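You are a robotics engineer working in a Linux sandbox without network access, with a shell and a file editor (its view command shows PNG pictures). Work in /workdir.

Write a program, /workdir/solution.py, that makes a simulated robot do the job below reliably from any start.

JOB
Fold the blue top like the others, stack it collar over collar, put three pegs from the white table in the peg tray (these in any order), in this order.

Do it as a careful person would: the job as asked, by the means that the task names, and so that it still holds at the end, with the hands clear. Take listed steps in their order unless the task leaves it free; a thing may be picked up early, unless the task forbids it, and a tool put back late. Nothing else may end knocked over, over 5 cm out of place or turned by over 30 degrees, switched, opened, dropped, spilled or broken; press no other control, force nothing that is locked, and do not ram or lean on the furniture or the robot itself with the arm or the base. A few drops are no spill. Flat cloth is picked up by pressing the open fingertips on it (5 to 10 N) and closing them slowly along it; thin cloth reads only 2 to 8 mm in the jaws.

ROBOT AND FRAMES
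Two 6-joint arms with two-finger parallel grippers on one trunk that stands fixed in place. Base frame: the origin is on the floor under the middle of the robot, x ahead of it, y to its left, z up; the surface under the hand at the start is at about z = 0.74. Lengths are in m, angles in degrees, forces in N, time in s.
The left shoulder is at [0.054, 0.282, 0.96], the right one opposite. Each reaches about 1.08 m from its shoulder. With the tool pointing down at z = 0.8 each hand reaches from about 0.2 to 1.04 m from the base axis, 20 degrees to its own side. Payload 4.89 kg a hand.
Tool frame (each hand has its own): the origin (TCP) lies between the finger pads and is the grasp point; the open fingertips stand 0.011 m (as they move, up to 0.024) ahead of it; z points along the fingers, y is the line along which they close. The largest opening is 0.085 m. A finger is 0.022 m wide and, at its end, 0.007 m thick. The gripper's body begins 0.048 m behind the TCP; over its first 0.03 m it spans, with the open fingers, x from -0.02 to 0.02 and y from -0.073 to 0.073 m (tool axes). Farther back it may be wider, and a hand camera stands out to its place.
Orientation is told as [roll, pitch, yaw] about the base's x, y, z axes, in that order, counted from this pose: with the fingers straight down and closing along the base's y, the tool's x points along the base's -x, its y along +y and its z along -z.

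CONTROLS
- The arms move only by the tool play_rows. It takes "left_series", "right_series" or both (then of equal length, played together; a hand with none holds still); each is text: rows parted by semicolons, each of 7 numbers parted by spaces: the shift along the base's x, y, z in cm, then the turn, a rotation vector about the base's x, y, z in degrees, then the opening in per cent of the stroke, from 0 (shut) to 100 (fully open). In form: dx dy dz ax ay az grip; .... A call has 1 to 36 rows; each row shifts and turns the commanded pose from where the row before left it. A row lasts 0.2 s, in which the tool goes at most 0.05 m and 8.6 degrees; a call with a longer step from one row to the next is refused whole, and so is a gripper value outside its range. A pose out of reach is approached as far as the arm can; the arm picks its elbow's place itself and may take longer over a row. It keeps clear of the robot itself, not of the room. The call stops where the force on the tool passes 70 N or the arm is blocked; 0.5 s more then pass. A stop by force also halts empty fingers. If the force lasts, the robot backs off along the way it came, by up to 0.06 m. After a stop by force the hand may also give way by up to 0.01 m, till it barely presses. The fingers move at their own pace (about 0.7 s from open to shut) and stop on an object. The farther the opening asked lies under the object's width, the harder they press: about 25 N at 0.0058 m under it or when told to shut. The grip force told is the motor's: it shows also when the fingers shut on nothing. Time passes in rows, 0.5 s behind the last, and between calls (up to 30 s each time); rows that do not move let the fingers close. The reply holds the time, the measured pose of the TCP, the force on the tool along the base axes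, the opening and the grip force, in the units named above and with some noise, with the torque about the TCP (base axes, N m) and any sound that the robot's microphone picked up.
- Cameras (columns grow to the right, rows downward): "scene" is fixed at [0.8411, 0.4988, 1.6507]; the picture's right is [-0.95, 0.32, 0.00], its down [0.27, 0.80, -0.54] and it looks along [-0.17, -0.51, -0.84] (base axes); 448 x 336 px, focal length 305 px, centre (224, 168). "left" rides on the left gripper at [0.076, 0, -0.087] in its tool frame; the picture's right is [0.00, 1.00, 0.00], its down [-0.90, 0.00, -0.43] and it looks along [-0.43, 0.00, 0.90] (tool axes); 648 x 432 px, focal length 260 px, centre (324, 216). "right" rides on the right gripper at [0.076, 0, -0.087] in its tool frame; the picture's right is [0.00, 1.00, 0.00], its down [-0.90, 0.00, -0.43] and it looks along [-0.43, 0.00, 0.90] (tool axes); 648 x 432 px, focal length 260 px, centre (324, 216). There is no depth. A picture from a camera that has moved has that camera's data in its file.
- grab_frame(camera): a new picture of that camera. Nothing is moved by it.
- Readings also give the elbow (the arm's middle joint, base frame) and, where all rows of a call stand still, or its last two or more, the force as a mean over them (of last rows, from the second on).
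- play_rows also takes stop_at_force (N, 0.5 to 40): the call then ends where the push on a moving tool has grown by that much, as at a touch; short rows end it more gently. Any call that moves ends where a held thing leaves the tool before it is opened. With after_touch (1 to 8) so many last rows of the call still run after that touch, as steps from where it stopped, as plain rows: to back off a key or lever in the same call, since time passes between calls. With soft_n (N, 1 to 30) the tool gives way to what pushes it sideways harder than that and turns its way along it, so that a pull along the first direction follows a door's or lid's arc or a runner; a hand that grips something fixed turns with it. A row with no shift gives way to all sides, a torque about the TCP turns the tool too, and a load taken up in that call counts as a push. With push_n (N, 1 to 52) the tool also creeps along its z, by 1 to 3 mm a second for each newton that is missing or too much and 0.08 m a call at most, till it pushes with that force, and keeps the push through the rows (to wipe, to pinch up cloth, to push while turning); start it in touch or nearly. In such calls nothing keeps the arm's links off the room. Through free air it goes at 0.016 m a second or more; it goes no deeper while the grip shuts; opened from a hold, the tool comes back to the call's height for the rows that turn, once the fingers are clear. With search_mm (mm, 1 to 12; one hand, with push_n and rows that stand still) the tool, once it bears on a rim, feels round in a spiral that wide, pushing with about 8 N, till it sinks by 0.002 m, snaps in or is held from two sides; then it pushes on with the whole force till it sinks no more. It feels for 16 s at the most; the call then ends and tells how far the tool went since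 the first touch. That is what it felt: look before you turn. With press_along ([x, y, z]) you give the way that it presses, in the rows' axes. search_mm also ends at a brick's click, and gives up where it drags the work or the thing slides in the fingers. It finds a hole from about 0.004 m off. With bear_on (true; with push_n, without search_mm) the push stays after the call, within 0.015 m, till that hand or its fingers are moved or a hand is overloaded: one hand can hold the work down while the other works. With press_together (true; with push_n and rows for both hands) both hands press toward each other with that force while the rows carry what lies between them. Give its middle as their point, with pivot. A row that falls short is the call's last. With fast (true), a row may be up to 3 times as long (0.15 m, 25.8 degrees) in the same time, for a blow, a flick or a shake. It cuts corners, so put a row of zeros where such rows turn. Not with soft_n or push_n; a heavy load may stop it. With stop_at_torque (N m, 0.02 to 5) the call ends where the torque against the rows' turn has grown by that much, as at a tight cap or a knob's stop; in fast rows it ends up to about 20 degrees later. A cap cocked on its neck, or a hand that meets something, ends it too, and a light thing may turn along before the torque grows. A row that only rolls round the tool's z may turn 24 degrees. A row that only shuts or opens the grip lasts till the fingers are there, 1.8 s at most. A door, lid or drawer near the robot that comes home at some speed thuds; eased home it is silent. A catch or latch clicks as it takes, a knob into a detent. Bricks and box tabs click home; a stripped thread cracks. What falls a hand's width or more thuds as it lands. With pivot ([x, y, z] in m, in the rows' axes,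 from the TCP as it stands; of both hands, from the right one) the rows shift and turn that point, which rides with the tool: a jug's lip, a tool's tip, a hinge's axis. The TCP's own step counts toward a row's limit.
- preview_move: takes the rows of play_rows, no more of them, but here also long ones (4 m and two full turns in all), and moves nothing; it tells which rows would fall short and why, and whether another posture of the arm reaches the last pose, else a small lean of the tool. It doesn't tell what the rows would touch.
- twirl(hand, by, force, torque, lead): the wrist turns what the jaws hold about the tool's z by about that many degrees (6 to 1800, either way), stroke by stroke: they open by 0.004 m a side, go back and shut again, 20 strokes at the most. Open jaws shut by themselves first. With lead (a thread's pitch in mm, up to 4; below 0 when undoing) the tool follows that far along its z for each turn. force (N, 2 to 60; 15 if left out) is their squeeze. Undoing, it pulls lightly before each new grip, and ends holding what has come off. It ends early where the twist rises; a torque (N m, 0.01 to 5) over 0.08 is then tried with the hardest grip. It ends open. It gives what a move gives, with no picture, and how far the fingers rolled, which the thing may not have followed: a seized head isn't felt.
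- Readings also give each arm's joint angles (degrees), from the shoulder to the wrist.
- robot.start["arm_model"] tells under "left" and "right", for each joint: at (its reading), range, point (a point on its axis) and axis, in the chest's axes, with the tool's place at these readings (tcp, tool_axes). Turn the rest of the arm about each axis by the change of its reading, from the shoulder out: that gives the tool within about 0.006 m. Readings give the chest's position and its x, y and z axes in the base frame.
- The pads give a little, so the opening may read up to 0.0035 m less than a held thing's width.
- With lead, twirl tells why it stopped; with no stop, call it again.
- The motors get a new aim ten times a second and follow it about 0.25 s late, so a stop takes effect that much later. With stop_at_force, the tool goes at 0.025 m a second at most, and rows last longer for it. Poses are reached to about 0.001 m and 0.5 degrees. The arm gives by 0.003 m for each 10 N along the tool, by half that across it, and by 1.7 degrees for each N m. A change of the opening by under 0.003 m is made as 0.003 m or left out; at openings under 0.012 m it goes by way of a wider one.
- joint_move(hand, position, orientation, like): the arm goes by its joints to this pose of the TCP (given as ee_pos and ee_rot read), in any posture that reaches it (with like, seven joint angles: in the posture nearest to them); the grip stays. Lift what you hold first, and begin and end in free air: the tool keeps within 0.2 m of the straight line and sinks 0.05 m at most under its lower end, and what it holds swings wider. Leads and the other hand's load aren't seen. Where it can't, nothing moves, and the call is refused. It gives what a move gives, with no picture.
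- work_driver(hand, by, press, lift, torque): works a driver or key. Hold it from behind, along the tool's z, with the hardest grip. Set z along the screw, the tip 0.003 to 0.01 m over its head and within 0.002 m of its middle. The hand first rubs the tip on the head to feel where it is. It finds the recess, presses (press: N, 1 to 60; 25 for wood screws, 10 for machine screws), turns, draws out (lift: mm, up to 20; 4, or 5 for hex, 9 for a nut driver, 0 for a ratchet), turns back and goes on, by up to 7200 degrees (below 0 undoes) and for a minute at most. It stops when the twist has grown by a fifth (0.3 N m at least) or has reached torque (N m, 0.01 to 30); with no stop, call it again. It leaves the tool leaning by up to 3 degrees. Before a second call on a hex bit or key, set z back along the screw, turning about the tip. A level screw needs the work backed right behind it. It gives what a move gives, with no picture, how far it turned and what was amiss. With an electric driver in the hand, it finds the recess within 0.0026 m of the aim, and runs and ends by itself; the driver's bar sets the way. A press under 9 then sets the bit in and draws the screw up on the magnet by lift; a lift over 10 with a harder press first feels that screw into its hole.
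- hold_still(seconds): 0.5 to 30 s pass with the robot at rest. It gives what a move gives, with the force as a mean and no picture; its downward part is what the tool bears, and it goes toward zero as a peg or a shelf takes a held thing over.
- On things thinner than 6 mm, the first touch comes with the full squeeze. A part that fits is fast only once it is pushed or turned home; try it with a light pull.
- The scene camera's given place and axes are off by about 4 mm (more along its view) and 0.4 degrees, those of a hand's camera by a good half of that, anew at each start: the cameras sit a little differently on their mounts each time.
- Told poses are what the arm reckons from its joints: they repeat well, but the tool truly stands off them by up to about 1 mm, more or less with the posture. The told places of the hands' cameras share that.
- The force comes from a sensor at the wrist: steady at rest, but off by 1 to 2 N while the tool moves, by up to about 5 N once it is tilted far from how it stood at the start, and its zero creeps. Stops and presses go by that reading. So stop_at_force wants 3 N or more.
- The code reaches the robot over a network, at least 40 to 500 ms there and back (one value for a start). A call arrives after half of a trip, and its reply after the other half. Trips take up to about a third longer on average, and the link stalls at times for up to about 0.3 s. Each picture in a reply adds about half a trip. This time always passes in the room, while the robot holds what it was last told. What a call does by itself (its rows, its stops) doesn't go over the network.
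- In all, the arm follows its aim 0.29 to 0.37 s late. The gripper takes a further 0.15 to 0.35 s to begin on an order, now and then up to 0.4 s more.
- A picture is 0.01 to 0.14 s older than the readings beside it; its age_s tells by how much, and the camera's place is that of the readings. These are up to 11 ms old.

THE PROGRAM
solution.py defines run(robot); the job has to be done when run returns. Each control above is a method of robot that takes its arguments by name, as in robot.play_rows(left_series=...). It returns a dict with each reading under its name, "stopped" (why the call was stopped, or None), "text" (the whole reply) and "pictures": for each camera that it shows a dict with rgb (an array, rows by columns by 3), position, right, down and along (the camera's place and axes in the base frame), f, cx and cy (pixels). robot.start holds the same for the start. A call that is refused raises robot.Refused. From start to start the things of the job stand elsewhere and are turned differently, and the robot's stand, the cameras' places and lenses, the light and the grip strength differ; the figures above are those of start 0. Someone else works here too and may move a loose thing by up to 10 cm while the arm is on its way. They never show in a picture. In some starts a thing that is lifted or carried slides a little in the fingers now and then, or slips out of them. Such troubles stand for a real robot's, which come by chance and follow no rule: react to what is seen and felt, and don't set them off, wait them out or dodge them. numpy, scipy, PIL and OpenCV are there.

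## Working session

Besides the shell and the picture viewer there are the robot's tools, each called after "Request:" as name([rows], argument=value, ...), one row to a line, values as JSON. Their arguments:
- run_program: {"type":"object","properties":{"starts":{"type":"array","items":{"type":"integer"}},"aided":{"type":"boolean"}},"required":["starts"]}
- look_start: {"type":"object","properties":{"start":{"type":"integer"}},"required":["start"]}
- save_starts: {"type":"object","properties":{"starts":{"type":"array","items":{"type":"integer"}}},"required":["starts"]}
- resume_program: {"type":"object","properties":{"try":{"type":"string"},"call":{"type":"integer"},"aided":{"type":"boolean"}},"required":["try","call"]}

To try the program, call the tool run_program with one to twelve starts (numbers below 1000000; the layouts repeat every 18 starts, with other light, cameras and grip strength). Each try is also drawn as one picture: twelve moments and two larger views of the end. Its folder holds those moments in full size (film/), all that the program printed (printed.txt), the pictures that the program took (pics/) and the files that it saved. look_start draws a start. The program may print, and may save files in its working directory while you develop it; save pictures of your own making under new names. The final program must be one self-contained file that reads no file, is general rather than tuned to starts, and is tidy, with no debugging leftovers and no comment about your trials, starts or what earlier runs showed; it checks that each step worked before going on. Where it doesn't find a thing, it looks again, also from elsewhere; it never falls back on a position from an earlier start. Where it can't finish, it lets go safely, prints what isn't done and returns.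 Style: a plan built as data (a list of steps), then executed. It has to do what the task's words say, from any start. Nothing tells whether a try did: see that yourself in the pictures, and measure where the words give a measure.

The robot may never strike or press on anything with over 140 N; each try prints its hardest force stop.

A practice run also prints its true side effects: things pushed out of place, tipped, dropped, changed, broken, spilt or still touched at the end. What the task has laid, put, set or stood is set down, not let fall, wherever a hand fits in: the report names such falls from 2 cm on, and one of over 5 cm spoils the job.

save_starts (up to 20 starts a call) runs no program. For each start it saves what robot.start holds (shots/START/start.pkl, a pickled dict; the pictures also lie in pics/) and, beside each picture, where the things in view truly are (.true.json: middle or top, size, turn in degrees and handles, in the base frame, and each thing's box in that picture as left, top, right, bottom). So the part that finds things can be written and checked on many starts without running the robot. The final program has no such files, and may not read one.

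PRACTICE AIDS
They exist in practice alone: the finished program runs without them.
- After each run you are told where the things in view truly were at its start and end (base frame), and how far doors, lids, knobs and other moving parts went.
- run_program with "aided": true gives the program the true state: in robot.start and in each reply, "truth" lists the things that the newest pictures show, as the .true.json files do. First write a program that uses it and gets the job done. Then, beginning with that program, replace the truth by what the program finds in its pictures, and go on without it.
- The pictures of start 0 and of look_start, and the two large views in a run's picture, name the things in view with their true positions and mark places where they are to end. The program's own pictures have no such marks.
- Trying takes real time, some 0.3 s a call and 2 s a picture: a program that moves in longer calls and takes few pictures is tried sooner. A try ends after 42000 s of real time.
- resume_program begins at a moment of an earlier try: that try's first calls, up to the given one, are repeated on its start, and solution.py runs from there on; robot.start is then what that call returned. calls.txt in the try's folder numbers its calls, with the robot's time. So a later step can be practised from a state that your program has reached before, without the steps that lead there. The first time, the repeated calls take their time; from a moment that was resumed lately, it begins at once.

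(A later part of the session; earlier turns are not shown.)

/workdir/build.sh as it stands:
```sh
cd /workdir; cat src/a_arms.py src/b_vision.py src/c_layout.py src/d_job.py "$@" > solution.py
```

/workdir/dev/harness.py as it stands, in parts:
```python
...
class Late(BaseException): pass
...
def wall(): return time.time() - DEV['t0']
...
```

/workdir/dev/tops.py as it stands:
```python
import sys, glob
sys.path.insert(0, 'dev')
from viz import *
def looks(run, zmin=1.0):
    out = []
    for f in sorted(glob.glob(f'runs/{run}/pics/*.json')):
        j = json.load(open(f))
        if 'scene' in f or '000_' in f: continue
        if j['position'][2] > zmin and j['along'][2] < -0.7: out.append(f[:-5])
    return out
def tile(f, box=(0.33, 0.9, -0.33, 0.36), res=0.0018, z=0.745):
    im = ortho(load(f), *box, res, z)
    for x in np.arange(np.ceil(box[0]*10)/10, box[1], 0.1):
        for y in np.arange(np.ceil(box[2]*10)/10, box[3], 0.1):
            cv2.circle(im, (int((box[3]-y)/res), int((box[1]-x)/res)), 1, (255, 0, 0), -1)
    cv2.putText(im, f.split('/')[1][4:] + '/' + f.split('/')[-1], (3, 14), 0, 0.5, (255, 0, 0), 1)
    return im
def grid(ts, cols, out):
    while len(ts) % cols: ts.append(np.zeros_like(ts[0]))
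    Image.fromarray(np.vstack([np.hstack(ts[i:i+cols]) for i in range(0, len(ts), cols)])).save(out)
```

```bash
cd /workdir; sed -n 400,582p src/d_job.py
```

```text
    def off_the_table(self):
        """Pinches the top where it lies, by its upper half if that can be told. Returns the hand and its waypoints along the lane."""
        x, y = self.lane()
        top = (self.cloth([self.peer('right', self.pile.origin, 1.15)], PILE_TOP + 0.015) if self.stacked
               else self.cloth(self.overlook(self.line, 0.2)))
        by_print = self.corner is None and top.shows_print()
        wanted = np.median(top.marks, axis=0) + 0.03 * Y if by_print else top.extreme(Y - X) if self.corner is None else self.corner
        points = top.points if by_print or self.stacked else top.rim
        points = points[np.abs(self.pile.outside(points, PILE_SIZE)) > 0.04]
        if len(points) == 0:
            raise Failed('there is no place to take the top by')
        point, self.corner = points[np.linalg.norm(points - wanted, axis=1).argmin()], None
        on_pile = self.pile.outside(point, PILE_SIZE) < 0
        hand = 'left' if distance('left', point) < max(0.98, distance('right', point)) else 'right'
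        high, low = np.array([x, y - 0.18]), pulled_in(hand, np.array([x, y + 0.24]), 0.77, -Y)
        self.make_way(hand, point, high, low)
        inward = normal(direction(heading(hand, point))) if by_print else top.inward(point)
        self.pinch({hand: Spot(point - inward * 0.01 * by_print, inward, heading(hand, point))},
                   level=(PILE_TOP if on_pile else TABLE) + 0.004 * by_print)
        return hand, [To(z=0.87), To(z=1.2) if on_pile else To([x, y - 0.1], 1.1), To(high, 1.31, 0, direction(heading(hand, high)) * 40),
                      To(rows=2), To([x, y - 0.16], 1.27), To(low, 0.82, lean=(0, 0))]

    def take_corner(self):
        """Lets the top hang and lays it down; the right hand takes the end that hung lowest."""
        arms, (x, y) = self.arms, self.lane()
        hand, way = 'left', self.in_basket and self.out_of_basket()
        if not way:
            self.in_basket = False
            hand, way = self.off_the_table()
        held, view = way[-1].xy, To([x, y - 0.08], 1.05, 90, (0, 0), STROKE)
        self.carry({hand: way, **({'right': [To()] * (len(way) - 1) + [view]} if hand == 'left' else {})}, [hand])
        self.in_basket = self.stacked = False
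        if hand == 'right':
            self.go({'right': [To(z=0.78), To(jaws=0.04, rows=3), To(z=0.9), view]})
        top = self.cloth([arms.picture('right')])
        rim = top.rim[top.rim[:, 1] < held[1] - 0.05]
        if len(rim) == 0:
            raise Failed('the top did not trail out')
        end = rim[np.linalg.norm(rim - held, axis=1).argmax()]
        end = top.extreme(end - held, end)
        inward = unit(top.inward(end) + unit(held - end))
        self.pinch({'right': Spot(end, inward, angle(inward) - 90)})

    def take_opposite_corner(self):
        """The right hand lets the top hang from its corner; the left hand takes the sleeve that hangs lowest."""
        arms, (x, y) = self.arms, self.lane()
        high = pulled_in('right', np.array([x, y + 0.15]), 1.34, -Y)
        for twist in (-35, -75):
            self.carry({'right': [To(z=arms.z('right') + 0.04), To(high - Y * 0.12, 0.98),
                                  To(high, 1.31, twist, direction(heading('right', high)) * 50), To(rows=2),
                                  To(high - Y * 0.01, 1.25), To(high - Y * 0.35, 0.976, lean=(0, 0))],
                        'left': [To(jaws=0.06, rows=3), To([x - 0.05, min(y + 0.42, self.end - 0.15)], 1.02, -90), To(jaws=STROKE),
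                                 To(), To(), To(high)]}, ['right'])
            top = self.cloth([arms.picture('left')])
            end = top.extreme(Y)
            tip = top.extreme([-1, 0.5], end, 0.17)
            flank = top.rim[(top.rim[:, 1] < tip[1]) & (top.rim[:, 1] > tip[1] - 0.17) & (top.rim[:, 0] < end[0] + 0.05)]
            hull = cv2.convexHull(top.rim.astype('f4'))
            armpit = max((cv2.pointPolygonTest(hull, tuple(map(float, p)), True) for p in flank), default=0)
            if armpit > 0.014:
                break
        inward = top.inward(tip)
        self.pinch({'left': Spot(tip, inward, angle(inward) + 90)})

    def take_sleeves(self):
        """Lays the top down by its diagonal, which shows the other sleeve, and takes that with the right hand."""
        arms = self.arms
        line = Frame((max(self.edge + 0.015, 0.35), self.line.origin[1]), 0)
        level = {h: 0 for h in HANDS}
        self.carry(together(abreast(line, 0.34, 1.116, 0.44), abreast(line, 0.41, 1.076, 0.46, level),
                            abreast(line, 0.07, 0.806, 0.456, lean=(0, 0)), abreast(line, 0, 0.756, 0.456)))
        self.go({'right': release('right', arms.xy('right'), 0.756, -X) + [To(upright_at('right', line.at(0.23, -0.09), 1.13), 1.13, 90, jaws=STROKE)]})
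        top = self.cloth([arms.picture('right')])
        frame, share = top.fit(half(1, FLANK), range(180, 270, 8))
        tip = top.extreme(frame.v, frame.at(*CUFF_TOP), 0.06)
        apart = np.linalg.norm(tip - arms.xy('left'))
        if not top.shows_print():
            self.tangles += 1
            self.corner = tip if share > 0.8 else top.extreme(Y if self.tangles % 3 else -Y)
            raise Failed('the front of the top does not show')
        if share < 0.58 or not 0.33 < apart < 0.56:
            raise Failed('the second sleeve does not show')
        self.pinch({'right': Spot(tip, -frame.v, angle(-frame.v) - 90)})

    def lay_by_sleeves(self):
        """Lets the top hang from its sleeves and lays it down, the hem away from the robot."""
        arms, line = self.arms, self.line
        apart = min(np.linalg.norm(arms.xy('left') - arms.xy('right')) - 0.004, 0.475)
        level = {h: 0 for h in HANDS}
        self.carry(together({h: To(z=0.8) for h in HANDS}, abreast(line, 0.25, 1.1, apart - 0.01, level, (15, 0)),
                            abreast(line, 0.42, 1.17, apart, lean=(25, 0)), abreast(line, 0.42, 1.14, apart),
                            abreast(line, 0.09, 0.84, apart, lean=(0, 0)), abreast(line, 0, 0.757, apart)))
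        self.top = self.cloth(self.overlook(line, 0.17, first={h: release(h, arms.xy(h), 0.757, -X) for h in HANDS}))
        hem = np.linspace(*self.hem_corners(), 9)
        if self.top.area < 0.112 or not 0.29 < np.linalg.norm(hem[0] - hem[-1]) < 0.36 or self.top.inside(hem).max() > 0.025:
            return 'the hem does not lie open'
        return None

    def hem_corners(self):
        """The left and the right corner of the top's far end."""
        far = self.top.rim[self.top.rim[:, 0] > self.top.rim[:, 0].max() - 0.13]
        return [self.top.extreme(out, far[np.argmax(far @ out)], 0.02) for out in (X + 0.75 * Y, X - 0.75 * Y)]

    def lay_by_hem(self):
        """Lets the top hang from the corners of its hem and lays it out flat, face down, on the folding place."""
        arms, place = self.arms, self.place
        yaws = {h: place.turn - 45 * SIDE[h] for h in HANDS}
        spots = {h: Spot(corner, self.top.inward(corner), yaws[h]) for h, corner in zip(HANDS, self.hem_corners())}
        if np.linalg.norm(spots['left'].edge - spots['right'].edge) < 0.2:
            raise Failed('the hem is bunched')
        self.pinch(spots)
        self.carry({h: [To(arms.xy(h) - 0.04 * X, 0.86)] for h in HANDS})
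        apart = self.stretch(0.296)
        stages = [abreast(place, a, z, apart, yaws, (0, 0))
                  for a, z in ((0.2, 1.04), (0.01, 1.25), (-0.005, 1.22), (0.04, 1.16), (0.409, 0.83), (0.458, 0.757))]
        for stage in stages[1:4]:
            stage['right'].lean = -15 * place.u     # keeps that wrist off the left upper arm
        self.carry(together(*stages))
        combs = {h: release(h, arms.xy(h), 0.757, unit(place.u + SIDE[h] * place.v)) for h in HANDS}
        self.top = self.cloth(self.overlook(place, 0.22, first=combs))
        on_table = WHOLE if place.origin[0] > self.edge - 0.015 else BELOW_SHOULDERS
        self.frame, share = self.top.fit(on_table, place.turn + np.arange(-18, 19, 6))
        if self.top.shows_print():
            self.corner = self.top.extreme(-X - Y)
            raise Failed('the top lies face up')
        narrowest = min(self.side_at('left', a) + self.side_at('right', a) for a in (0.28, 0.36, 0.44))
        return 'the top does not lie flat' if share < 0.6 or narrowest < 0.3 else None

    # -- folding

    def outline(self):
        """The top's outline along and across its frame."""
        self.top = self.top or self.cloth(self.overlook(self.frame, 0.24))
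        return self.frame.local(self.top.rim).T

    def side_at(self, hand, at):
        """How far the top's side stands out from its middle."""
        a, b = self.outline()
        return np.max(SIDE[hand] * b[np.abs(a - at) < 0.01], initial=0.0)

    def fold_in(self, hand, held, line):
        """Waypoints that carry the held edge over the fold line of its side, and waypoints that let it go."""
        frame, side, thickness = self.frame, SIDE[hand], self.arms.width(hand)
        a, b = frame.local(held)
        if abs(b) > line + 0.03:
            line += np.clip(5 * (thickness - 0.0037), 0, 0.016)     # a thick wad takes more of the body along
        flap = max(abs(b) - line, 0.02)
        start, way = self.arms.xy(hand), -side * frame.v
        z = TABLE + 0.022 + 0.03 * flap
        end = pulled_in(hand, frame.at(a, side * (line - flap + 0.008)), z, -frame.u)
        arc = [To(start + (end - start) * along, z + flap * height, lean=(0, 0), step=0.035)
               for along, height in ((0.15, 0.35), (0.5, 0.62), (0.85, 0.35), (1, 0))]
        return arc, release(hand, end, z, way, 0.016 if abs(b) > line else 0.026)

    def wide_places(self, at, reach):
        """For each side that is not yet folded in within reach of at: the point of the outline to take it by."""
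        a, b = self.outline()
        near, places = np.abs(a - at) < reach, {}
        for h in HANDS:
            out = near & (b * SIDE[h] > 0.128)
            if out.sum() > 8:
                places[h] = self.top.rim[out][np.argmax((b * SIDE[h] - 1.2 * np.abs(a - at))[out])]
        return places

    def fold_sides(self, spots, line):
        """Pinches the sides of the top at once and folds them in, one after the other."""
        frame = self.frame
        for h in set(HANDS) - set(spots):
            self.go({h: [self.aside(h, frame.at(0.24, 0)[1])]})
        held, comb = self.pinch(spots, 0.038), {}
        if 'right' in held:
            arc, comb['right'] = self.fold_in('right', held['right'], line)
            self.carry({'right': arc, **({'left': [To(lean=-frame.v * 12), To(lean=-frame.v * 26)]} if 'left' in held else {})})
        if 'left' in held:
            if comb:
                self.go({'right': comb.pop('right') + [To(frame.at(frame.local(held['right'])[0], -0.42), 0.95, lean=(0, 0))]})
            arc, comb['left'] = self.fold_in('left', held['left'], line)
            self.carry({'left': arc})
        self.top = self.cloth(self.overlook(frame, 0.24, first=comb))

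    def side_spot(self, hand, a):
        while a > 0.36 and not reaches(hand, self.frame.at(a, SIDE[hand] * 0.06), TABLE + 0.022):
            a -= 0.005
```

```bash
cd /workdir; cat > dev/r6.py <<'EOF'


def before(job, name):
    if wall() > 11500: raise Late()
EOF
sh build.sh dev/harness.py dev/r6.py; python3 -c "import ast;ast.parse(open('solution.py').read())"; rm -rf /tmp/src_r6; cp -r src /tmp/src_r6; tail -8 solution.py
```

```text
    DEV.update(log=open('log.txt', 'w'), t0=time.time(), n=0, passes=0)
    try: _run(robot)
    except Late: say('LATE')
    except Exception: say('Trace', traceback.format_exc())


def before(job, name):
    if wall() > 11500: raise Late()
```

Request:
run_program(starts=[284,302,320,275,270,273,276,274,278,285,277,283], aided=true)

```text
start 284: the program ran to its end; ended at 366 s after 137 calls; force stops 0; side effects: none; picture: runs/019_start284/film.png
truly, at the start (base frame, m): blue pyjama top middle [0.979, 0.385, 0.771], its own corners (two of the hem, then the upper outer ends) [[0.901, 0.298, 0.746], [1.017, 0.363, 0.746], [0.987, 0.375, 0.75], [0.882, 0.368, 0.745]], the middle of its top edge [1.01, 0.446, 0.748], 21% lying open; peg middle [0.713, -0.041, 0.748], turned 119.0 degrees; pot top [0.739, -0.497, 0.744], turned -74.0 degrees; peg middle [0.872, -0.043, 0.748], turned -69.0 degrees; peg middle [0.717, -0.367, 0.748], turned 134.0 degrees
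truly, at the end (base frame, m): blue pyjama top middle [0.963, -0.246, 0.796], its own corners (two of the hem, then the upper outer ends) [[1.058, -0.224, 0.796], [1.055, -0.247, 0.799], [0.956, -0.192, 0.803], [0.951, -0.216, 0.794]], the middle of its top edge [1.076, -0.258, 0.798], 26% lying open; peg middle [0.738, -0.495, 0.752], turned 106.0 degrees; pot top [0.739, -0.497, 0.744], turned -74.0 degrees; peg middle [0.745, -0.528, 0.752], turned -76.0 degrees; peg middle [0.729, -0.467, 0.752], turned 108.0 degrees

start 302: the program ran to its end; ended at 554 s after 196 calls; force stops 0; side effects: none; picture: runs/019_start302/film.png
truly, at the start (base frame, m): blue pyjama top middle [0.98, 0.384, 0.771], its own corners (two of the hem, then the upper outer ends) [[0.901, 0.298, 0.746], [1.017, 0.363, 0.746], [0.988, 0.375, 0.75], [0.882, 0.368, 0.745]], the middle of its top edge [1.011, 0.445, 0.748], 21% lying open; peg middle [0.713, -0.041, 0.748], turned 119.0 degrees; pot top [0.739, -0.497, 0.744], turned -74.0 degrees; peg middle [0.872, -0.043, 0.748], turned -69.0 degrees; peg middle [0.717, -0.367, 0.748], turned 134.0 degrees; peg tray middle [0.739, -0.497, 0.76], turned -74.0 degrees
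truly, at the end (base frame, m): blue pyjama top middle [0.96, -0.251, 0.796], its own corners (two of the hem, then the upper outer ends) [[1.073, -0.229, 0.794], [1.066, -0.269, 0.792], [0.959, -0.235, 0.79], [0.944, -0.293, 0.787]], the middle of its top edge [1.074, -0.249, 0.794], 25% lying open; peg middle [0.732, -0.487, 0.752], turned 105.0 degrees; pot top [0.738, -0.494, 0.744], turned -75.0 degrees; peg middle [0.741, -0.516, 0.752], turned -73.0 degrees; peg middle [0.724, -0.458, 0.752], turned 107.0 degrees

start 320: the program ran to its end; ended at 562 s after 175 calls; force stops 0; side effects: pj top is still touched; picture: runs/019_start320/film.png
truly, at the start (base frame, m): blue pyjama top middle [0.98, 0.384, 0.771], its own corners (two of the hem, then the upper outer ends) [[0.901, 0.298, 0.746], [1.017, 0.363, 0.746], [0.988, 0.375, 0.75], [0.882, 0.368, 0.745]], the middle of its top edge [1.011, 0.445, 0.748], 21% lying open; peg middle [0.713, -0.041, 0.748], turned 119.0 degrees; pot top [0.739, -0.497, 0.744], turned -74.0 degrees; peg middle [0.872, -0.043, 0.748], turned -69.0 degrees; peg middle [0.717, -0.367, 0.748], turned 134.0 degrees; wash basket middle [0.979, 0.384, 0.767], turned -15.0 degrees; peg tray middle [0.739, -0.497, 0.76], turned -74.0 degrees
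truly, at the end (base frame, m): blue pyjama top middle [0.841, 0.236, 0.767], its own corners (two of the hem, then the upper outer ends) [[0.826, 0.159, 0.742], [0.77, 0.1, 0.753], [0.885, 0.171, 0.741], [0.874, 0.337, 0.749]], the middle of its top edge [0.878, 0.212, 0.758], 23% lying open; peg middle [0.744, -0.264, 0.748], turned 119.0 degrees; pot top [0.739, -0.497, 0.744], turned -74.0 degrees; peg middle [0.866, -0.456, 0.748], turned -70.0 degrees; peg middle [0.717, -0.367, 0.748], turned 134.0 degrees; folded pyjama top middle [0.958, -0.243, 0.771], turned -97.0 degrees; folded pyjama top middle [0.968, -0.274, 0.75], turned -91.0 degrees

start 275: the program ran to its end; ended at 571 s after 184 calls; force stops 0; side effects: pj top is still touched; picture: runs/019_start275/film.png
truly, at the start (base frame, m): blue pyjama top middle [0.743, 0.411, 0.771], its own corners (two of the hem, then the upper outer ends) [[0.686, 0.309, 0.746], [0.785, 0.398, 0.746], [0.753, 0.403, 0.75], [0.652, 0.373, 0.745]], the middle of its top edge [0.761, 0.477, 0.748], 22% lying open; peg middle [0.617, -0.015, 0.748], turned -107.0 degrees; pot top [0.752, -0.551, 0.744], turned -118.0 degrees; peg middle [0.607, -0.279, 0.748], turned -89.0 degrees; peg middle [0.721, -0.06, 0.748], turned -121.0 degrees; wash basket middle [0.743, 0.41, 0.767], turned -3.0 degrees
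truly, at the end (base frame, m): blue pyjama top middle [0.687, 0.107, 0.746], its own corners (two of the hem, then the upper outer ends) [[0.765, 0.046, 0.742], [0.559, -0.135, 0.742], [0.891, 0.002, 0.763], [0.565, 0.347, 0.751]], the middle of its top edge [0.816, 0.25, 0.742], 67% lying open; pot top [0.752, -0.551, 0.744], turned -118.0 degrees; peg middle [0.607, -0.279, 0.748], turned -89.0 degrees; folded pyjama top middle [0.948, -0.204, 0.771], turned -88.0 degrees; folded pyjama top middle [0.946, -0.212, 0.75], turned -91.0 degrees; wash basket middle [0.743, 0.541, 0.767], turned 0.0 degrees

start 270: the program ran to its end; ended at 409 s after 162 calls; force stops 0; side effects: none; picture: runs/019_start270/film.png
truly, at the start (base frame, m): blue pyjama top middle [0.898, 0.334, 0.771], its own corners (two of the hem, then the upper outer ends) [[0.822, 0.246, 0.746], [0.936, 0.314, 0.746], [0.906, 0.325, 0.75], [0.801, 0.316, 0.745]], the middle of its top edge [0.928, 0.396, 0.748], 22% lying open; peg middle [0.658, -0.399, 0.748], turned -128.0 degrees; pot top [0.789, -0.216, 0.744], turned 38.0 degrees; peg middle [0.926, -0.133, 0.748], turned -178.0 degrees; peg middle [0.768, -0.041, 0.748], turned -19.0 degrees; peg tray middle [0.789, -0.216, 0.76], turned 38.0 degrees; folded pyjama top middle [0.879, -0.497, 0.771], turned -92.0 degrees; folded pyjama top middle [0.877, -0.507, 0.75], turned -94.0 degrees
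truly, at the end (base frame, m): blue pyjama top middle [0.873, -0.505, 0.797], its own corners (two of the hem, then the upper outer ends) [[0.961, -0.509, 0.8], [0.965, -0.546, 0.792], [0.852, -0.511, 0.789], [0.861, -0.493, 0.785]], the middle of its top edge [0.986, -0.531, 0.786], 25% lying open; peg middle [0.811, -0.196, 0.752], turned -141.0 degrees; pot top [0.787, -0.218, 0.744], turned 38.0 degrees; peg middle [0.769, -0.24, 0.752], turned 36.0 degrees; peg middle [0.79, -0.218, 0.752], turned -142.0 degrees

start 273: the program ran to its end; ended at 346 s after 139 calls; force stops 0; side effects: none; picture: runs/019_start273/film.png
truly, at the start (base frame, m): blue pyjama top middle [0.483, 0.48, 0.771], its own corners (two of the hem, then the upper outer ends) [[0.413, 0.386, 0.746], [0.523, 0.462, 0.746], [0.492, 0.471, 0.75], [0.387, 0.455, 0.745]], the middle of its top edge [0.509, 0.543, 0.748], 21% lying open; peg middle [0.358, 0.174, 0.748], turned 46.0 degrees; pot top [0.333, -0.322, 0.744], turned 81.0 degrees; peg middle [0.501, 0.058, 0.748], turned -64.0 degrees; peg middle [0.328, -0.486, 0.748], turned 47.0 degrees; wash basket middle [0.483, 0.479, 0.767], turned -10.0 degrees; peg tray middle [0.333, -0.322, 0.76], turned 81.0 degrees; folded pyjama top middle [0.569, -0.218, 0.771], turned -77.0 degrees; folded pyjama top middle [0.572, -0.219, 0.75], turned -80.0 degrees
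truly, at the end (base frame, m): blue pyjama top middle [0.564, -0.216, 0.795], its own corners (two of the hem, then the upper outer ends) [[0.659, -0.179, 0.802], [0.687, -0.241, 0.796], [0.575, -0.245, 0.791], [0.518, -0.164, 0.786]], the middle of its top edge [0.67, -0.209, 0.809], 27% lying open; peg middle [0.332, -0.346, 0.752], turned 79.0 degrees; pot top [0.333, -0.321, 0.744], turned 81.0 degrees; peg middle [0.326, -0.315, 0.752], turned -100.0 degrees; peg middle [0.34, -0.286, 0.752], turned 83.0 degrees; folded pyjama top middle [0.569, -0.218, 0.771], turned -77.0 degrees; folded pyjama top middle [0.572, -0.219, 0.75], turned -80.0 degrees; peg tray middle [0.333, -0.321, 0.76], turned 81.0 degrees; wash basket middle [0.482, 0.478, 0.767], turned -9.0 degrees

start 276: the program ran to its end; ended at 361 s after 136 calls; force stops 0; side effects: none; picture: runs/019_start276/film.png
truly, at the start (base frame, m): blue pyjama top middle [0.552, 0.636, 0.771], its own corners (two of the hem, then the upper outer ends) [[0.5, 0.531, 0.746], [0.594, 0.626, 0.746], [0.562, 0.629, 0.75], [0.462, 0.593, 0.745]], the middle of its top edge [0.565, 0.703, 0.748], 21% lying open; peg middle [0.449, 0.308, 0.748], turned 75.0 degrees; pot top [0.37, -0.282, 0.744], turned 114.0 degrees; peg middle [0.303, 0.14, 0.748], turned 165.0 degrees; peg middle [0.32, 0.259, 0.748], turned 38.0 degrees; folded pyjama top middle [0.495, 0.033, 0.771], turned -86.0 degrees; folded pyjama top middle [0.495, 0.027, 0.75], turned -89.0 degrees; wash basket middle [0.552, 0.635, 0.767], turned 1.0 degrees
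truly, at the end (base frame, m): blue pyjama top middle [0.48, 0.025, 0.796], its own corners (two of the hem, then the upper outer ends) [[0.6, 0.072, 0.799], [0.591, 0.042, 0.799], [0.466, -0.019, 0.789], [0.44, 0.033, 0.786]], the middle of its top edge [0.586, 0.032, 0.804], 26% lying open; peg middle [0.379, -0.31, 0.752], turned 110.0 degrees; pot top [0.37, -0.282, 0.744], turned 114.0 degrees; peg middle [0.359, -0.254, 0.752], turned 115.0 degrees; peg middle [0.368, -0.282, 0.752], turned 112.0 degrees; peg tray middle [0.37, -0.282, 0.76], turned 114.0 degrees; folded pyjama top middle [0.495, 0.033, 0.771], turned -86.0 degrees; folded pyjama top middle [0.495, 0.027, 0.75], turned -89.0 degrees

start 274: the program ran to its end; ended at 327 s after 131 calls; force stops 0; side effects: none; picture: runs/019_start274/film.png
truly, at the start (base frame, m): blue pyjama top middle [0.589, 0.789, 0.771], its own corners (two of the hem, then the upper outer ends) [[0.556, 0.677, 0.746], [0.633, 0.787, 0.746], [0.601, 0.784, 0.75], [0.508, 0.732, 0.745]], the middle of its top edge [0.591, 0.858, 0.748], 21% lying open; peg middle [0.363, -0.054, 0.748], turned -60.0 degrees; pot top [0.503, -0.197, 0.744], turned -33.0 degrees; peg middle [0.494, 0.336, 0.748], turned -97.0 degrees; peg middle [0.475, 0.239, 0.748], turned 147.0 degrees; folded pyjama top middle [0.647, 0.028, 0.771], turned -91.0 degrees; folded pyjama top middle [0.644, 0.019, 0.75], turned -94.0 degrees; peg tray middle [0.503, -0.197, 0.76], turned -33.0 degrees; wash basket middle [0.589, 0.789, 0.767], turned 10.0 degrees
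truly, at the end (base frame, m): blue pyjama top middle [0.621, 0.034, 0.795], its own corners (two of the hem, then the upper outer ends) [[0.748, 0.071, 0.791], [0.733, 0.02, 0.806], [0.588, 0.011, 0.786], [0.591, 0.075, 0.786]], the middle of its top edge [0.726, 0.021, 0.807], 28% lying open; peg middle [0.503, -0.194, 0.752], turned 146.0 degrees; pot top [0.503, -0.197, 0.744], turned -33.0 degrees; peg middle [0.524, -0.216, 0.752], turned -32.0 degrees; peg middle [0.476, -0.182, 0.752], turned -36.0 degrees; peg tray middle [0.503, -0.197, 0.76], turned -33.0 degrees

start 278: the program ran to its end; ended at 335 s after 131 calls; force stops 0; side effects: none; picture: runs/019_start278/film.png
truly, at the start (base frame, m): blue pyjama top middle [0.563, 0.582, 0.771], its own corners (two of the hem, then the upper outer ends) [[0.472, 0.51, 0.746], [0.597, 0.555, 0.746], [0.57, 0.571, 0.75], [0.464, 0.582, 0.745]], the middle of its top edge [0.604, 0.637, 0.748], 21% lying open; peg middle [0.406, -0.255, 0.748], turned -73.0 degrees; pot top [0.401, -0.422, 0.744], turned 173.0 degrees; peg middle [0.41, -0.035, 0.748], turned 9.0 degrees; peg middle [0.595, 0.148, 0.748], turned 114.0 degrees; wash basket middle [0.563, 0.581, 0.767], turned -25.0 degrees; folded pyjama top middle [0.616, -0.138, 0.771], turned -89.0 degrees; folded pyjama top middle [0.614, -0.146, 0.75], turned -91.0 degrees
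truly, at the end (base frame, m): blue pyjama top middle [0.6, -0.147, 0.797], its own corners (two of the hem, then the upper outer ends) [[0.713, -0.118, 0.798], [0.723, -0.176, 0.792], [0.572, -0.164, 0.786], [0.581, -0.142, 0.787]], the middle of its top edge [0.705, -0.15, 0.798], 26% lying open; peg middle [0.4, -0.415, 0.752], turned 171.0 degrees; pot top [0.401, -0.422, 0.744], turned 173.0 degrees; peg middle [0.369, -0.419, 0.752], turned -8.0 degrees; peg middle [0.43, -0.422, 0.752], turned 172.0 degrees; peg tray middle [0.401, -0.422, 0.76], turned 173.0 degrees; folded pyjama top middle [0.616, -0.138, 0.771], turned -89.0 degrees; folded pyjama top middle [0.614, -0.146, 0.75], turned -91.0 degrees

start 285: the program ran to its end; ended at 355 s after 135 calls; force stops 0; side effects: none; picture: runs/019_start285/film.png
truly, at the start (base frame, m): blue pyjama top middle [0.522, 0.878, 0.771], its own corners (two of the hem, then the upper outer ends) [[0.485, 0.767, 0.746], [0.565, 0.874, 0.746], [0.533, 0.873, 0.75], [0.439, 0.824, 0.745]], the middle of its top edge [0.526, 0.947, 0.748], 21% lying open; peg middle [0.405, 0.022, 0.748], turned 1.0 degrees; pot top [0.446, -0.194, 0.744], turned -43.0 degrees; peg middle [0.361, 0.331, 0.748], turned -151.0 degrees; peg middle [0.452, 0.214, 0.748], turned -159.0 degrees; folded pyjama top middle [0.626, 0.034, 0.771], turned -91.0 degrees; folded pyjama top middle [0.623, 0.024, 0.75], turned -93.0 degrees; wash basket middle [0.522, 0.878, 0.767], turned 8.0 degrees; peg tray middle [0.446, -0.194, 0.76], turned -43.0 degrees
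truly, at the end (base frame, m): blue pyjama top middle [0.617, 0.032, 0.795], its own corners (two of the hem, then the upper outer ends) [[0.713, 0.056, 0.79], [0.721, 0.031, 0.79], [0.603, 0.005, 0.786], [0.598, 0.06, 0.794]], the middle of its top edge [0.735, 0.045, 0.788], 26% lying open; peg middle [0.467, -0.211, 0.752], turned -39.0 degrees; pot top [0.446, -0.194, 0.744], turned -43.0 degrees; peg middle [0.443, -0.192, 0.752], turned -42.0 degrees; peg middle [0.421, -0.172, 0.752], turned -46.0 degrees; peg tray middle [0.446, -0.194, 0.76], turned -43.0 degrees; folded pyjama top middle [0.626, 0.034, 0.771], turned -91.0 degrees

start 277: the program ran to its end; ended at 539 s after 163 calls; force stops 0; side effects: pj top is still touched; picture: runs/019_start277/film.png
truly, at the start (base frame, m): blue pyjama top middle [0.502, 0.694, 0.771], its own corners (two of the hem, then the upper outer ends) [[0.426, 0.605, 0.746], [0.54, 0.674, 0.746], [0.51, 0.684, 0.75], [0.405, 0.674, 0.745]], the middle of its top edge [0.531, 0.755, 0.748], 21% lying open; peg middle [0.527, 0.183, 0.748], turned 17.0 degrees; pot top [0.35, -0.341, 0.744], turned -165.0 degrees; peg middle [0.272, 0.159, 0.748], turned 85.0 degrees; peg middle [0.394, 0.253, 0.748], turned -29.0 degrees; wash basket middle [0.502, 0.693, 0.767], turned -14.0 degrees; folded pyjama top middle [0.516, -0.089, 0.771], turned -98.0 degrees; folded pyjama top middle [0.513, -0.104, 0.75], turned -101.0 degrees
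truly, at the end (base frame, m): blue pyjama top middle [0.492, 0.444, 0.767], its own corners (two of the hem, then the upper outer ends) [[0.415, 0.313, 0.758], [0.488, 0.297, 0.742], [0.586, 0.365, 0.743], [0.489, 0.456, 0.741]], the middle of its top edge [0.536, 0.532, 0.753], 26% lying open; peg middle [0.474, -0.273, 0.748], turned 87.0 degrees; pot top [0.35, -0.341, 0.744], turned -165.0 degrees; peg middle [0.586, -0.297, 0.748], turned -29.0 degrees; peg middle [0.713, -0.195, 0.748], turned 21.0 degrees; wash basket middle [0.503, 0.761, 0.767], turned -1.0 degrees; folded pyjama top middle [0.516, -0.089, 0.771], turned -98.0 degrees; folded pyjama top middle [0.513, -0.104, 0.75], turned -101.0 degrees

start 283: the program ran to its end; ended at 392 s after 147 calls; force stops 0; side effects: none; picture: runs/019_start283/film.png
truly, at the start (base frame, m): blue pyjama top middle [0.669, 0.686, 0.771], its own corners (two of the hem, then the upper outer ends) [[0.658, 0.57, 0.746], [0.712, 0.692, 0.746], [0.681, 0.684, 0.75], [0.6, 0.615, 0.745]], the middle of its top edge [0.657, 0.754, 0.748], 21% lying open; peg middle [0.43, 0.381, 0.748], turned 39.0 degrees; pot top [0.521, -0.231, 0.744], turned -65.0 degrees; peg middle [0.666, 0.375, 0.748], turned 20.0 degrees; peg middle [0.582, 0.387, 0.748], turned 20.0 degrees; folded pyjama top middle [0.692, 0.007, 0.771], turned -107.0 degrees; folded pyjama top middle [0.687, -0.002, 0.75], turned -109.0 degrees; wash basket middle [0.669, 0.686, 0.767], turned 22.0 degrees; peg tray middle [0.521, -0.231, 0.76], turned -65.0 degrees
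truly, at the end (base frame, m): blue pyjama top middle [0.679, 0.003, 0.795], its own corners (two of the hem, then the upper outer ends) [[0.798, 0.002, 0.805], [0.78, -0.038, 0.802], [0.656, -0.036, 0.79], [0.665, 0.031, 0.787]], the middle of its top edge [0.781, -0.034, 0.805], 27% lying open; peg middle [0.522, -0.231, 0.752], turned 116.0 degrees; pot top [0.522, -0.231, 0.744], turned -65.0 degrees; peg middle [0.509, -0.203, 0.752], turned -67.0 degrees; peg middle [0.535, -0.258, 0.752], turned 113.0 degrees; peg tray middle [0.522, -0.231, 0.76], turned -65.0 degrees
```

```bash
cd /workdir; for d in runs/019_start*; do echo "== $d $(grep LAYOUT $d/log.txt | cut -c1-10)"; cat $d/printed.txt | head -5; grep -E "note|^DONE [a-z_]+ [a-z]|FAILED|LATE|Trace|STOP" $d/log.txt | cut -c1-220; done
```

```text
== runs/019_start270 LAYOUT 0 [
   mv t=63.2 wall=248 | r [0.826, -0.641, 0.828, 91.0, 0.0, 0.0] F[-0.3, 0.3, 0.1] w0.0082 STOP stopped in row 12 (right hand): the held thing left the tool; the commanded pose is now the measured one
FAILED park_pegs stopped in row 12 (right hand): the held thing left the tool; the commanded pose is now the measured one
   note bundle ([0.868, 0.005], 0.0) size [0.229, 0.21] fill 0.93 stick 0.010 collar 0.58 [0.121, -0.002] rough 0.033 pile ([0.877, -0.499], -3.5) None
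   note bundle ([0.88, -0.508], -12.8) size [0.225, 0.208] fill 0.93 stick 0.009 collar 0.94 [0.109, 0.001] rough 0.024 pile ([0.876, -0.499], -3.7) None
   note edges [[0.014, 0.011], [-0.001, -0.006], [-0.008, -0.007], [0.024, -0.003]]
== runs/019_start273 LAYOUT 3 [
   note bundle ([0.682, 0.18], 3.0) size [0.223, 0.205] fill 0.97 stick 0.004 collar 0.77 [0.106, -0.008] rough 0.036 pile ([0.568, -0.22], 11.1) None
   note bundle ([0.57, -0.211], 5.4) size [0.221, 0.204] fill 0.98 stick 0.005 collar 0.75 [0.103, -0.005] rough 0.038 pile ([0.568, -0.219], 11.2) None
   note edges [[0.01, 0.005], [0.003, 0.002], [0.014, -0.005], [-0.001, -0.017]]
FAILED fill_tray the fingers missed the peg
== runs/019_start274 LAYOUT 4 [
   note bundle ([0.734, 0.365], -9.0) size [0.24, 0.218] fill 0.97 stick 0.005 collar 0.89 [0.079, -0.008] rough 0.025 pile ([0.644, 0.026], -1.4) None
   note bundle ([0.633, 0.035], -6.2) size [0.224, 0.22] fill 0.98 stick 0.010 collar 0.94 [0.103, -0.005] rough 0.019 pile ([0.644, 0.025], -1.3) None
   note edges [[-0.005, -0.016], [0.016, -0.001], [0.004, 0.001], [-0.011, -0.022]]
== runs/019_start275 LAYOUT 5 [
FAILED take_corner the left hand lost its hold
   note bundle ([0.832, 0.112], 6.3) size [0.233, 0.213] fill 0.97 stick 0.007 collar 0.95 [0.1, -0.011] rough 0.031 pile ([0.944, -0.209], 0.7) None
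   note bundle ([0.938, -0.19], -9.1) size [0.219, 0.218] fill 0.93 stick 0.007 collar 0.91 [0.118, -0.017] rough 0.026 pile ([0.945, -0.208], 0.7) None
   note edges [[0.006, 0.035], [0.017, 0.008], [0.022, -0.003], [-0.009, -0.04]]
   note tug [0.866, -0.268] [-1.0, -0.012] 0.035
   note bundle ([0.927, -0.196], -14.0) size [0.211, 0.23] fill 0.93 stick 0.009 collar 0.78 [0.103, -0.029] rough 0.022 pile ([0.945, -0.208], 0.7) the folded top measures 0.211 by 0.230 m
   note edges [[-0.002, 0.019], [0.049, 0.006], [0.004, 0.007], [-0.009, -0.036]]
   note tug [1.01, -0.266] [1.0, 0.012] 0.049
   note bundle ([0.935, -0.194], -13.7) size [0.219, 0.223] fill 0.93 stick 0.007 collar 0.59 [0.109, -0.017] rough 0.024 pile ([0.945, -0.208], 0.7) the collar does not show in the middle
   note edges [[0.004, 0.027], [0.025, 0.006], [0.01, -0.007], [-0.011, -0.036]]
DONE square_up the top lies 0.036 m off the edges of the pile ([0.548, 0.122], -1.8)
   note bundle ([0.832, 0.103], 2.7) size [0.231, 0.203] fill 0.97 stick 0.006 collar 0.94 [0.1, -0.002] rough 0.036 pile ([0.945, -0.208], 0.7) None
   note bundle ([0.954, -0.201], 0.0) size [0.208, 0.214] fill 0.96 stick 0.008 collar 0.93 [0.103, -0.014] rough 0.026 pile ([0.945, -0.209], 0.7) the folded top measures 0.208 by 0.214 m
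   note edges [[0.018, 0.027], [-0.007, -0.002], [0.0, 0.001], [-0.005, -0.012]]
   note tug [0.853, -0.209] [-1.0, -0.012] 0.022
   note bundle ([0.948, -0.2], 0.0) size [0.208, 0.212] fill 0.96 stick 0.006 collar 0.71 [0.094, -0.017] rough 0.026 pile ([0.945, -0.209], 0.7) the folded top measures 0.208 by 0.212 m
   note edges [[0.01, 0.014], [0.009, -0.0], [0.004, 0.003], [-0.005, -0.012]]
DONE square_up the folded top measures 0.208 by 0.212 m ([0.549, 0.114], -1.0)
LATE
== runs/019_start276 LAYOUT 6 [
   note bundle ([0.736, 0.364], -5.6) size [0.238, 0.2] fill 0.97 stick 0.004 collar 0.97 [0.082, -0.008] rough 0.037 pile ([0.491, 0.029], 1.9) None
   note bundle ([0.481, 0.031], 3.2) size [0.228, 0.209] fill 0.97 stick 0.004 collar 0.96 [0.1, -0.005] rough 0.026 pile ([0.491, 0.029], 2.0) None
   note edges [[-0.009, -0.01], [0.031, 0.007], [-0.004, 0.006], [-0.008, -0.005]]
   note tug [0.576, -0.028] [0.999, 0.035] 0.031
   note bundle ([0.492, 0.032], 5.7) size [0.224, 0.207] fill 0.98 stick 0.006 collar 0.80 [0.106, -0.005] rough 0.030 pile ([0.491, 0.029], 2.0) None
   note edges [[-0.003, 0.008], [0.003, 0.0], [-0.006, 0.008], [-0.008, -0.003]]
== runs/019_start277 LAYOUT 7 [
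   mv t=69.9 wall=267 | r [0.528, 0.188, 0.746, 107.0, 0.0, 0.0] F[-1.4, -0.3, 3.2] w0.0224 STOP stopped in row 13 (right hand): the held thing left the tool; the commanded pose is now the measured one
FAILED park_pegs stopped in row 13 (right hand): the held thing left the tool; the commanded pose is now the measured one
FAILED take_sleeves the front of the top does not show
   mv t=184.8 wall=3157 | l [0.352, 0.552, 0.748, 0.0, -0.0, -0.0] F[-0.3, -0.5, 2.6] w0.0063 STOP stopped in row 1 (left hand): the force on the tool changed by as much as was asked; the commanded pose now lies on the r
FAILED take_sleeves the front of the top does not show
FAILED take_sleeves the front of the top does not show
FAILED take_sleeves the front of the top does not show
FAILED take_sleeves the second sleeve does not show
   mv t=506.7 wall=11277 | l [0.359, 0.555, 0.765, 0.0, 0.0, 0.0] F[0.9, -0.8, -0.5] w0.0038 | r [0.35, 0.098, 0.756, 0.0, 0.0, 0.0] F[0.1, 0.2, -0.6] w0.0032 STOP the left hand fell short
FAILED take_sleeves the left hand fell short
LATE
== runs/019_start278 LAYOUT 8 [
   note bundle ([0.692, 0.231], -6.9) size [0.236, 0.207] fill 0.97 stick 0.006 collar 0.97 [0.085, -0.005] rough 0.031 pile ([0.614, -0.139], 0.1) None
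   note bundle ([0.61, -0.142], -0.6) size [0.221, 0.208] fill 0.97 stick 0.007 collar 0.93 [0.106, 0.001] rough 0.021 pile ([0.614, -0.139], 0.1) None
   note edges [[0.002, -0.002], [0.004, 0.006], [-0.006, -0.008], [0.018, -0.002]]
== runs/019_start283 LAYOUT 13 
   note bundle ([0.735, 0.314], -12.1) size [0.232, 0.21] fill 0.97 stick 0.005 collar 0.96 [0.091, -0.008] rough 0.032 pile ([0.693, 0.006], -17.3) None
   note bundle ([0.692, 0.002], -17.5) size [0.219, 0.214] fill 0.98 stick 0.006 collar 0.94 [0.106, -0.002] rough 0.024 pile ([0.693, 0.006], -17.3) None
   note edges [[0.003, 0.004], [-0.002, -0.001], [-0.012, -0.014], [0.001, -0.002]]
FAILED fill_tray the fingers missed the peg
   mv t=382.0 wall=7223 | r [0.523, -0.23, 0.755, 25.0, -0.0, 0.0] F[0.3, 1.3, 0.3] w0.0192 STOP stopped in row 1 (right hand): the force on the tool changed by as much as was asked; the commanded pose now lies on the ro
== runs/019_start284 LAYOUT 14 
   note bundle ([0.839, 0.079], -5.7) size [0.228, 0.212] fill 0.96 stick 0.007 collar 0.82 [0.109, -0.017] rough 0.026 pile ([0.969, -0.25], 6.9) None
   note bundle ([0.97, -0.247], 1.7) size [0.218, 0.209] fill 0.96 stick 0.010 collar 0.91 [0.103, -0.014] rough 0.025 pile ([0.968, -0.25], 7.3) None
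   note edges [[0.012, 0.015], [0.011, -0.008], [0.002, -0.004], [-0.0, -0.01]]
   mv t=355.0 wall=6974 | r [0.739, -0.495, 0.759, 15.0, -0.0, -0.0] F[0.4, -0.1, 0.3] w0.0191 STOP stopped in row 1 (right hand): the force on the tool changed by as much as was asked; the commanded pose now lies on the
== runs/019_start285 LAYOUT 15 
FAILED take_corner the left hand lost its hold
   note bundle ([0.726, 0.364], -12.8) size [0.225, 0.203] fill 0.93 stick 0.006 collar 0.87 [0.109, -0.014] rough 0.026 pile ([0.62, 0.035], -1.9) None
   note bundle ([0.645, 0.017], 0.0) size [0.218, 0.21] fill 0.94 stick 0.008 collar 0.95 [0.112, -0.005] rough 0.016 pile ([0.619, 0.035], -2.2) None
   note edges [[0.032, 0.033], [-0.029, -0.017], [-0.032, -0.016], [0.029, 0.01]]
   note tug [0.538, 0.044] [-0.999, 0.038] 0.032
   note bundle ([0.625, 0.02], 1.6) size [0.219, 0.205] fill 0.95 stick 0.006 collar 0.92 [0.103, -0.005] rough 0.018 pile ([0.619, 0.035], -2.2) None
   note edges [[0.004, 0.013], [-0.009, 0.007], [-0.025, -0.01], [0.031, 0.012]]
   note tug [0.684, 0.104] [0.038, 0.999] 0.031
   note bundle ([0.629, 0.036], 5.4) size [0.218, 0.207] fill 0.95 stick 0.007 collar 0.96 [0.103, -0.002] rough 0.017 pile ([0.619, 0.035], -2.2) None
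   note edges [[0.007, 0.021], [-0.014, -0.002], [-0.019, 0.01], [0.007, 0.0]]
== runs/019_start302 LAYOUT 14 
   note bundle ([0.83, 0.101], -1.4) size [0.226, 0.219] fill 0.97 stick 0.003 collar 0.85 [0.112, -0.017] rough 0.032 pile ([0.967, -0.251], 6.0) None
   note bundle ([0.966, -0.253], 8.8) size [0.227, 0.234] fill 0.94 stick 0.016 collar 0.84 [0.106, -0.017] rough 0.022 pile ([0.967, -0.251], 6.3) the folded top measures 0.227 by 0.234 m
   note edges [[-0.006, 0.01], [0.005, 0.002], [-0.014, -0.005], [-0.012, -0.012]]
DONE square_up the folded top measures 0.227 by 0.234 m ([0.652, 0.076], 0.0)
   note bundle ([0.833, 0.082], -7.1) size [0.229, 0.204] fill 0.97 stick 0.005 collar 0.82 [0.1, 0.007] rough 0.030 pile ([0.967, -0.251], 6.3) None
   note bundle ([0.968, -0.252], 3.6) size [0.222, 0.201] fill 0.96 stick 0.011 collar 0.95 [0.106, 0.001] rough 0.020 pile ([0.967, -0.25], 5.6) None
   note edges [[0.009, 0.005], [0.014, -0.007], [-0.003, -0.001], [0.006, -0.0]]
== runs/019_start320 LAYOUT 14 
   note bundle ([0.848, 0.067], -1.1) size [0.225, 0.22] fill 0.97 stick 0.005 collar 0.68 [0.1, 0.01] rough 0.032 pile ([0.964, -0.251], 7.9) None
   note bundle ([0.962, -0.25], 4.2) size [0.225, 0.222] fill 0.97 stick 0.010 collar 0.74 [0.103, 0.028] rough 0.022 pile ([0.966, -0.246], 7.5) the collar does not show in the middle
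   note edges [[0.005, -0.01], [0.013, 0.005], [-0.014, -0.012], [-0.007, -0.011]]
DONE square_up the collar does not show in the middle ([0.648, 0.064], -0.1)
   note bundle ([0.851, 0.063], -3.7) size [0.223, 0.223] fill 0.96 stick 0.007 collar 0.83 [0.103, -0.011] rough 0.030 pile ([0.966, -0.246], 7.5) None
   note bundle ([0.95, -0.253], -12.7) size [0.211, 0.226] fill 0.95 stick 0.012 collar 0.85 [0.106, -0.008] rough 0.022 pile ([0.95, -0.246], -6.7) the folded top measures 0.211 by 0.226 m
   note edges [[0.015, 0.01], [0.012, 0.006], [-0.013, -0.018], [-0.004, -0.003]]
DONE square_up the folded top measures 0.211 by 0.226 m ([0.653, 0.041], 2.6)
LATE
```

```bash
cd /workdir; cat dev/st.py; cat dev/sumlog.sh
```

```text
"""st.py run starts steps cols res [size] [n]: top views of what the program saw -> /tmp/a.png"""
import sys,re,pickle,glob; sys.path.insert(0,'/workdir/dev'); sys.path.insert(0,'/workdir')
from tops import *
import solution as S
def mypics(run):
    out=[]
    with open(f'runs/{run}/mypics.pkl','rb') as f:
        while True:
            try: out.append(pickle.load(f))
            except EOFError: return out
def full(p): return dict(p,rgb=cv2.imdecode(np.frombuffer(p['jpg'],'u1'),1))
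def sees(run):
    """[(step, z, [pictures], line)]"""
    P=mypics(run); out=[]; n=0
    for l in open(f'runs/{run}/log.txt'):
        if l.startswith('   pic '): n+=1
        if l.startswith('   see '):
            w=l.split(); k=int(w[3]); out.append((w[1],float(w[5]),P[n-k:n],l.strip()))
    return out
def view(Ps,z,size=(0.62,0.66),res=0.0024,tag='',centre=None,marks=()):
    Ps=[full(p) for p in Ps]
    if centre is None:
        s=S.Shape(Ps,S.blue,z); centre=(s.points.min(0)+s.points.max(0))/2 if s.area else np.array([.6,0])
    box=(centre[0]-size[0]/2,centre[0]-size[0]/2+size[0]-1e-6,centre[1]-size[1]/2,centre[1]-size[1]/2+size[1]-1e-6)
    T=[ortho(p,*box,res,z).astype('f4') for p in Ps]
    T=[t*200/np.percentile(p['rgb'].reshape(-1,3),75,axis=0) for t,p in zip(T,Ps)]
    if len(T)==2: w=T[0].shape[1]//2; im=np.hstack([T[0][:,:w],T[1][:,w:]])
    else: im=T[0]
    im=np.ascontiguousarray(np.clip(im,0,255).astype('u1'))
    px=lambda x,y:(int((box[3]-y)/res), int((box[1]-x)/res))
    for x in np.arange(np.ceil(box[0]*10)/10, box[1], 0.1):
        for y in np.arange(np.ceil(box[2]*10)/10, box[3], 0.1):
            cv2.circle(im, px(x,y), 1, (255, 0, 0), -1)
    for i,m in enumerate(marks): cv2.circle(im, px(*m[:2]), 3, [(255,255,0),(255,255,0),(255,0,255),(255,0,255),(0,255,0)][i], 1)
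    cv2.putText(im,tag,(3,12),0,0.42,(255,0,0),1); return im
def truth_marks(l):
    import ast
    if '{' not in l: return ()
    T=ast.literal_eval(l[l.index('{'):l.index('}')+1]); return T['own_corners']+[T['neck']]
if __name__=='__main__':
    run,starts,steps,cols,res=sys.argv[1],sys.argv[2].split(','),sys.argv[3].split(','),int(sys.argv[4]),float(sys.argv[5]); size=tuple(map(float,sys.argv[6].split(','))) if len(sys.argv)>6 else (0.62,0.66); ts=[]
    if starts==['all']: starts=sorted((d.split('start')[1] for d in glob.glob(f'runs/{run}_start*')),key=lambda s:int(s)%18)
    for s in starts:
        L=[x for x in sees(f'{run}_start{s}') if any(x[0].startswith(t) for t in steps) and not (x[0]=='take_corner' and x[1]>0.77)]
        n=int(sys.argv[7]) if len(sys.argv)>7 else 99; L=L[:n] if n>0 else L[n:]
        row=[view(p,z,size,res,f'{s}/L{int(s)%18} {t}',marks=truth_marks(l)) for t,z,p,l in L]
        if len(steps)>1 and row:
            while len(row)%cols: row.append(np.zeros_like(row[0]))
        ts+=row
    h,w=ts[0].shape[:2]; grid([cv2.resize(t,(w,h)) for t in ts],cols,'/tmp/a.png')
for d in $(ls -d runs/$1_start* | sort -V); do echo "== $d $(grep -o 'wall=[0-9]*' $d/log.txt | tail -1) $(grep LAYOUT $d/log.txt | cut -c1-${3:-170})"; awk '/^STEP/{s=$2} /STOP/{print "  ",s,$0} /^FAILED/{print} /Trace/{print}' $d/log.txt | sed 's/F\[[^]]*\]//g; s/wall=[0-9]*//; s/\.0,/,/g; s/  */ /g' | grep -v '^FAILED.*\(Stopped\|stopped\|row\)' | cut -c1-${2:-330}; done
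```

```bash
cd /workdir; python3 dev/st.py 019 270,273,274,276,278,283,284,285,302 square_up 3 0.0008 0.36,0.36 -1; cp /tmp/a.png /tmp/a1.png; python3 dev/st.py 019 275,320,302 check_fold,square_up 5 0.0011 0.36,0.36; cp /tmp/a.png /tmp/a2.png; python3 dev/st.py 019 277 take_corner,take_opp,take_sleeves 6 0.003 0.75,0.9; cp /tmp/a.png /tmp/a3.png
```

```text
(no output)
```

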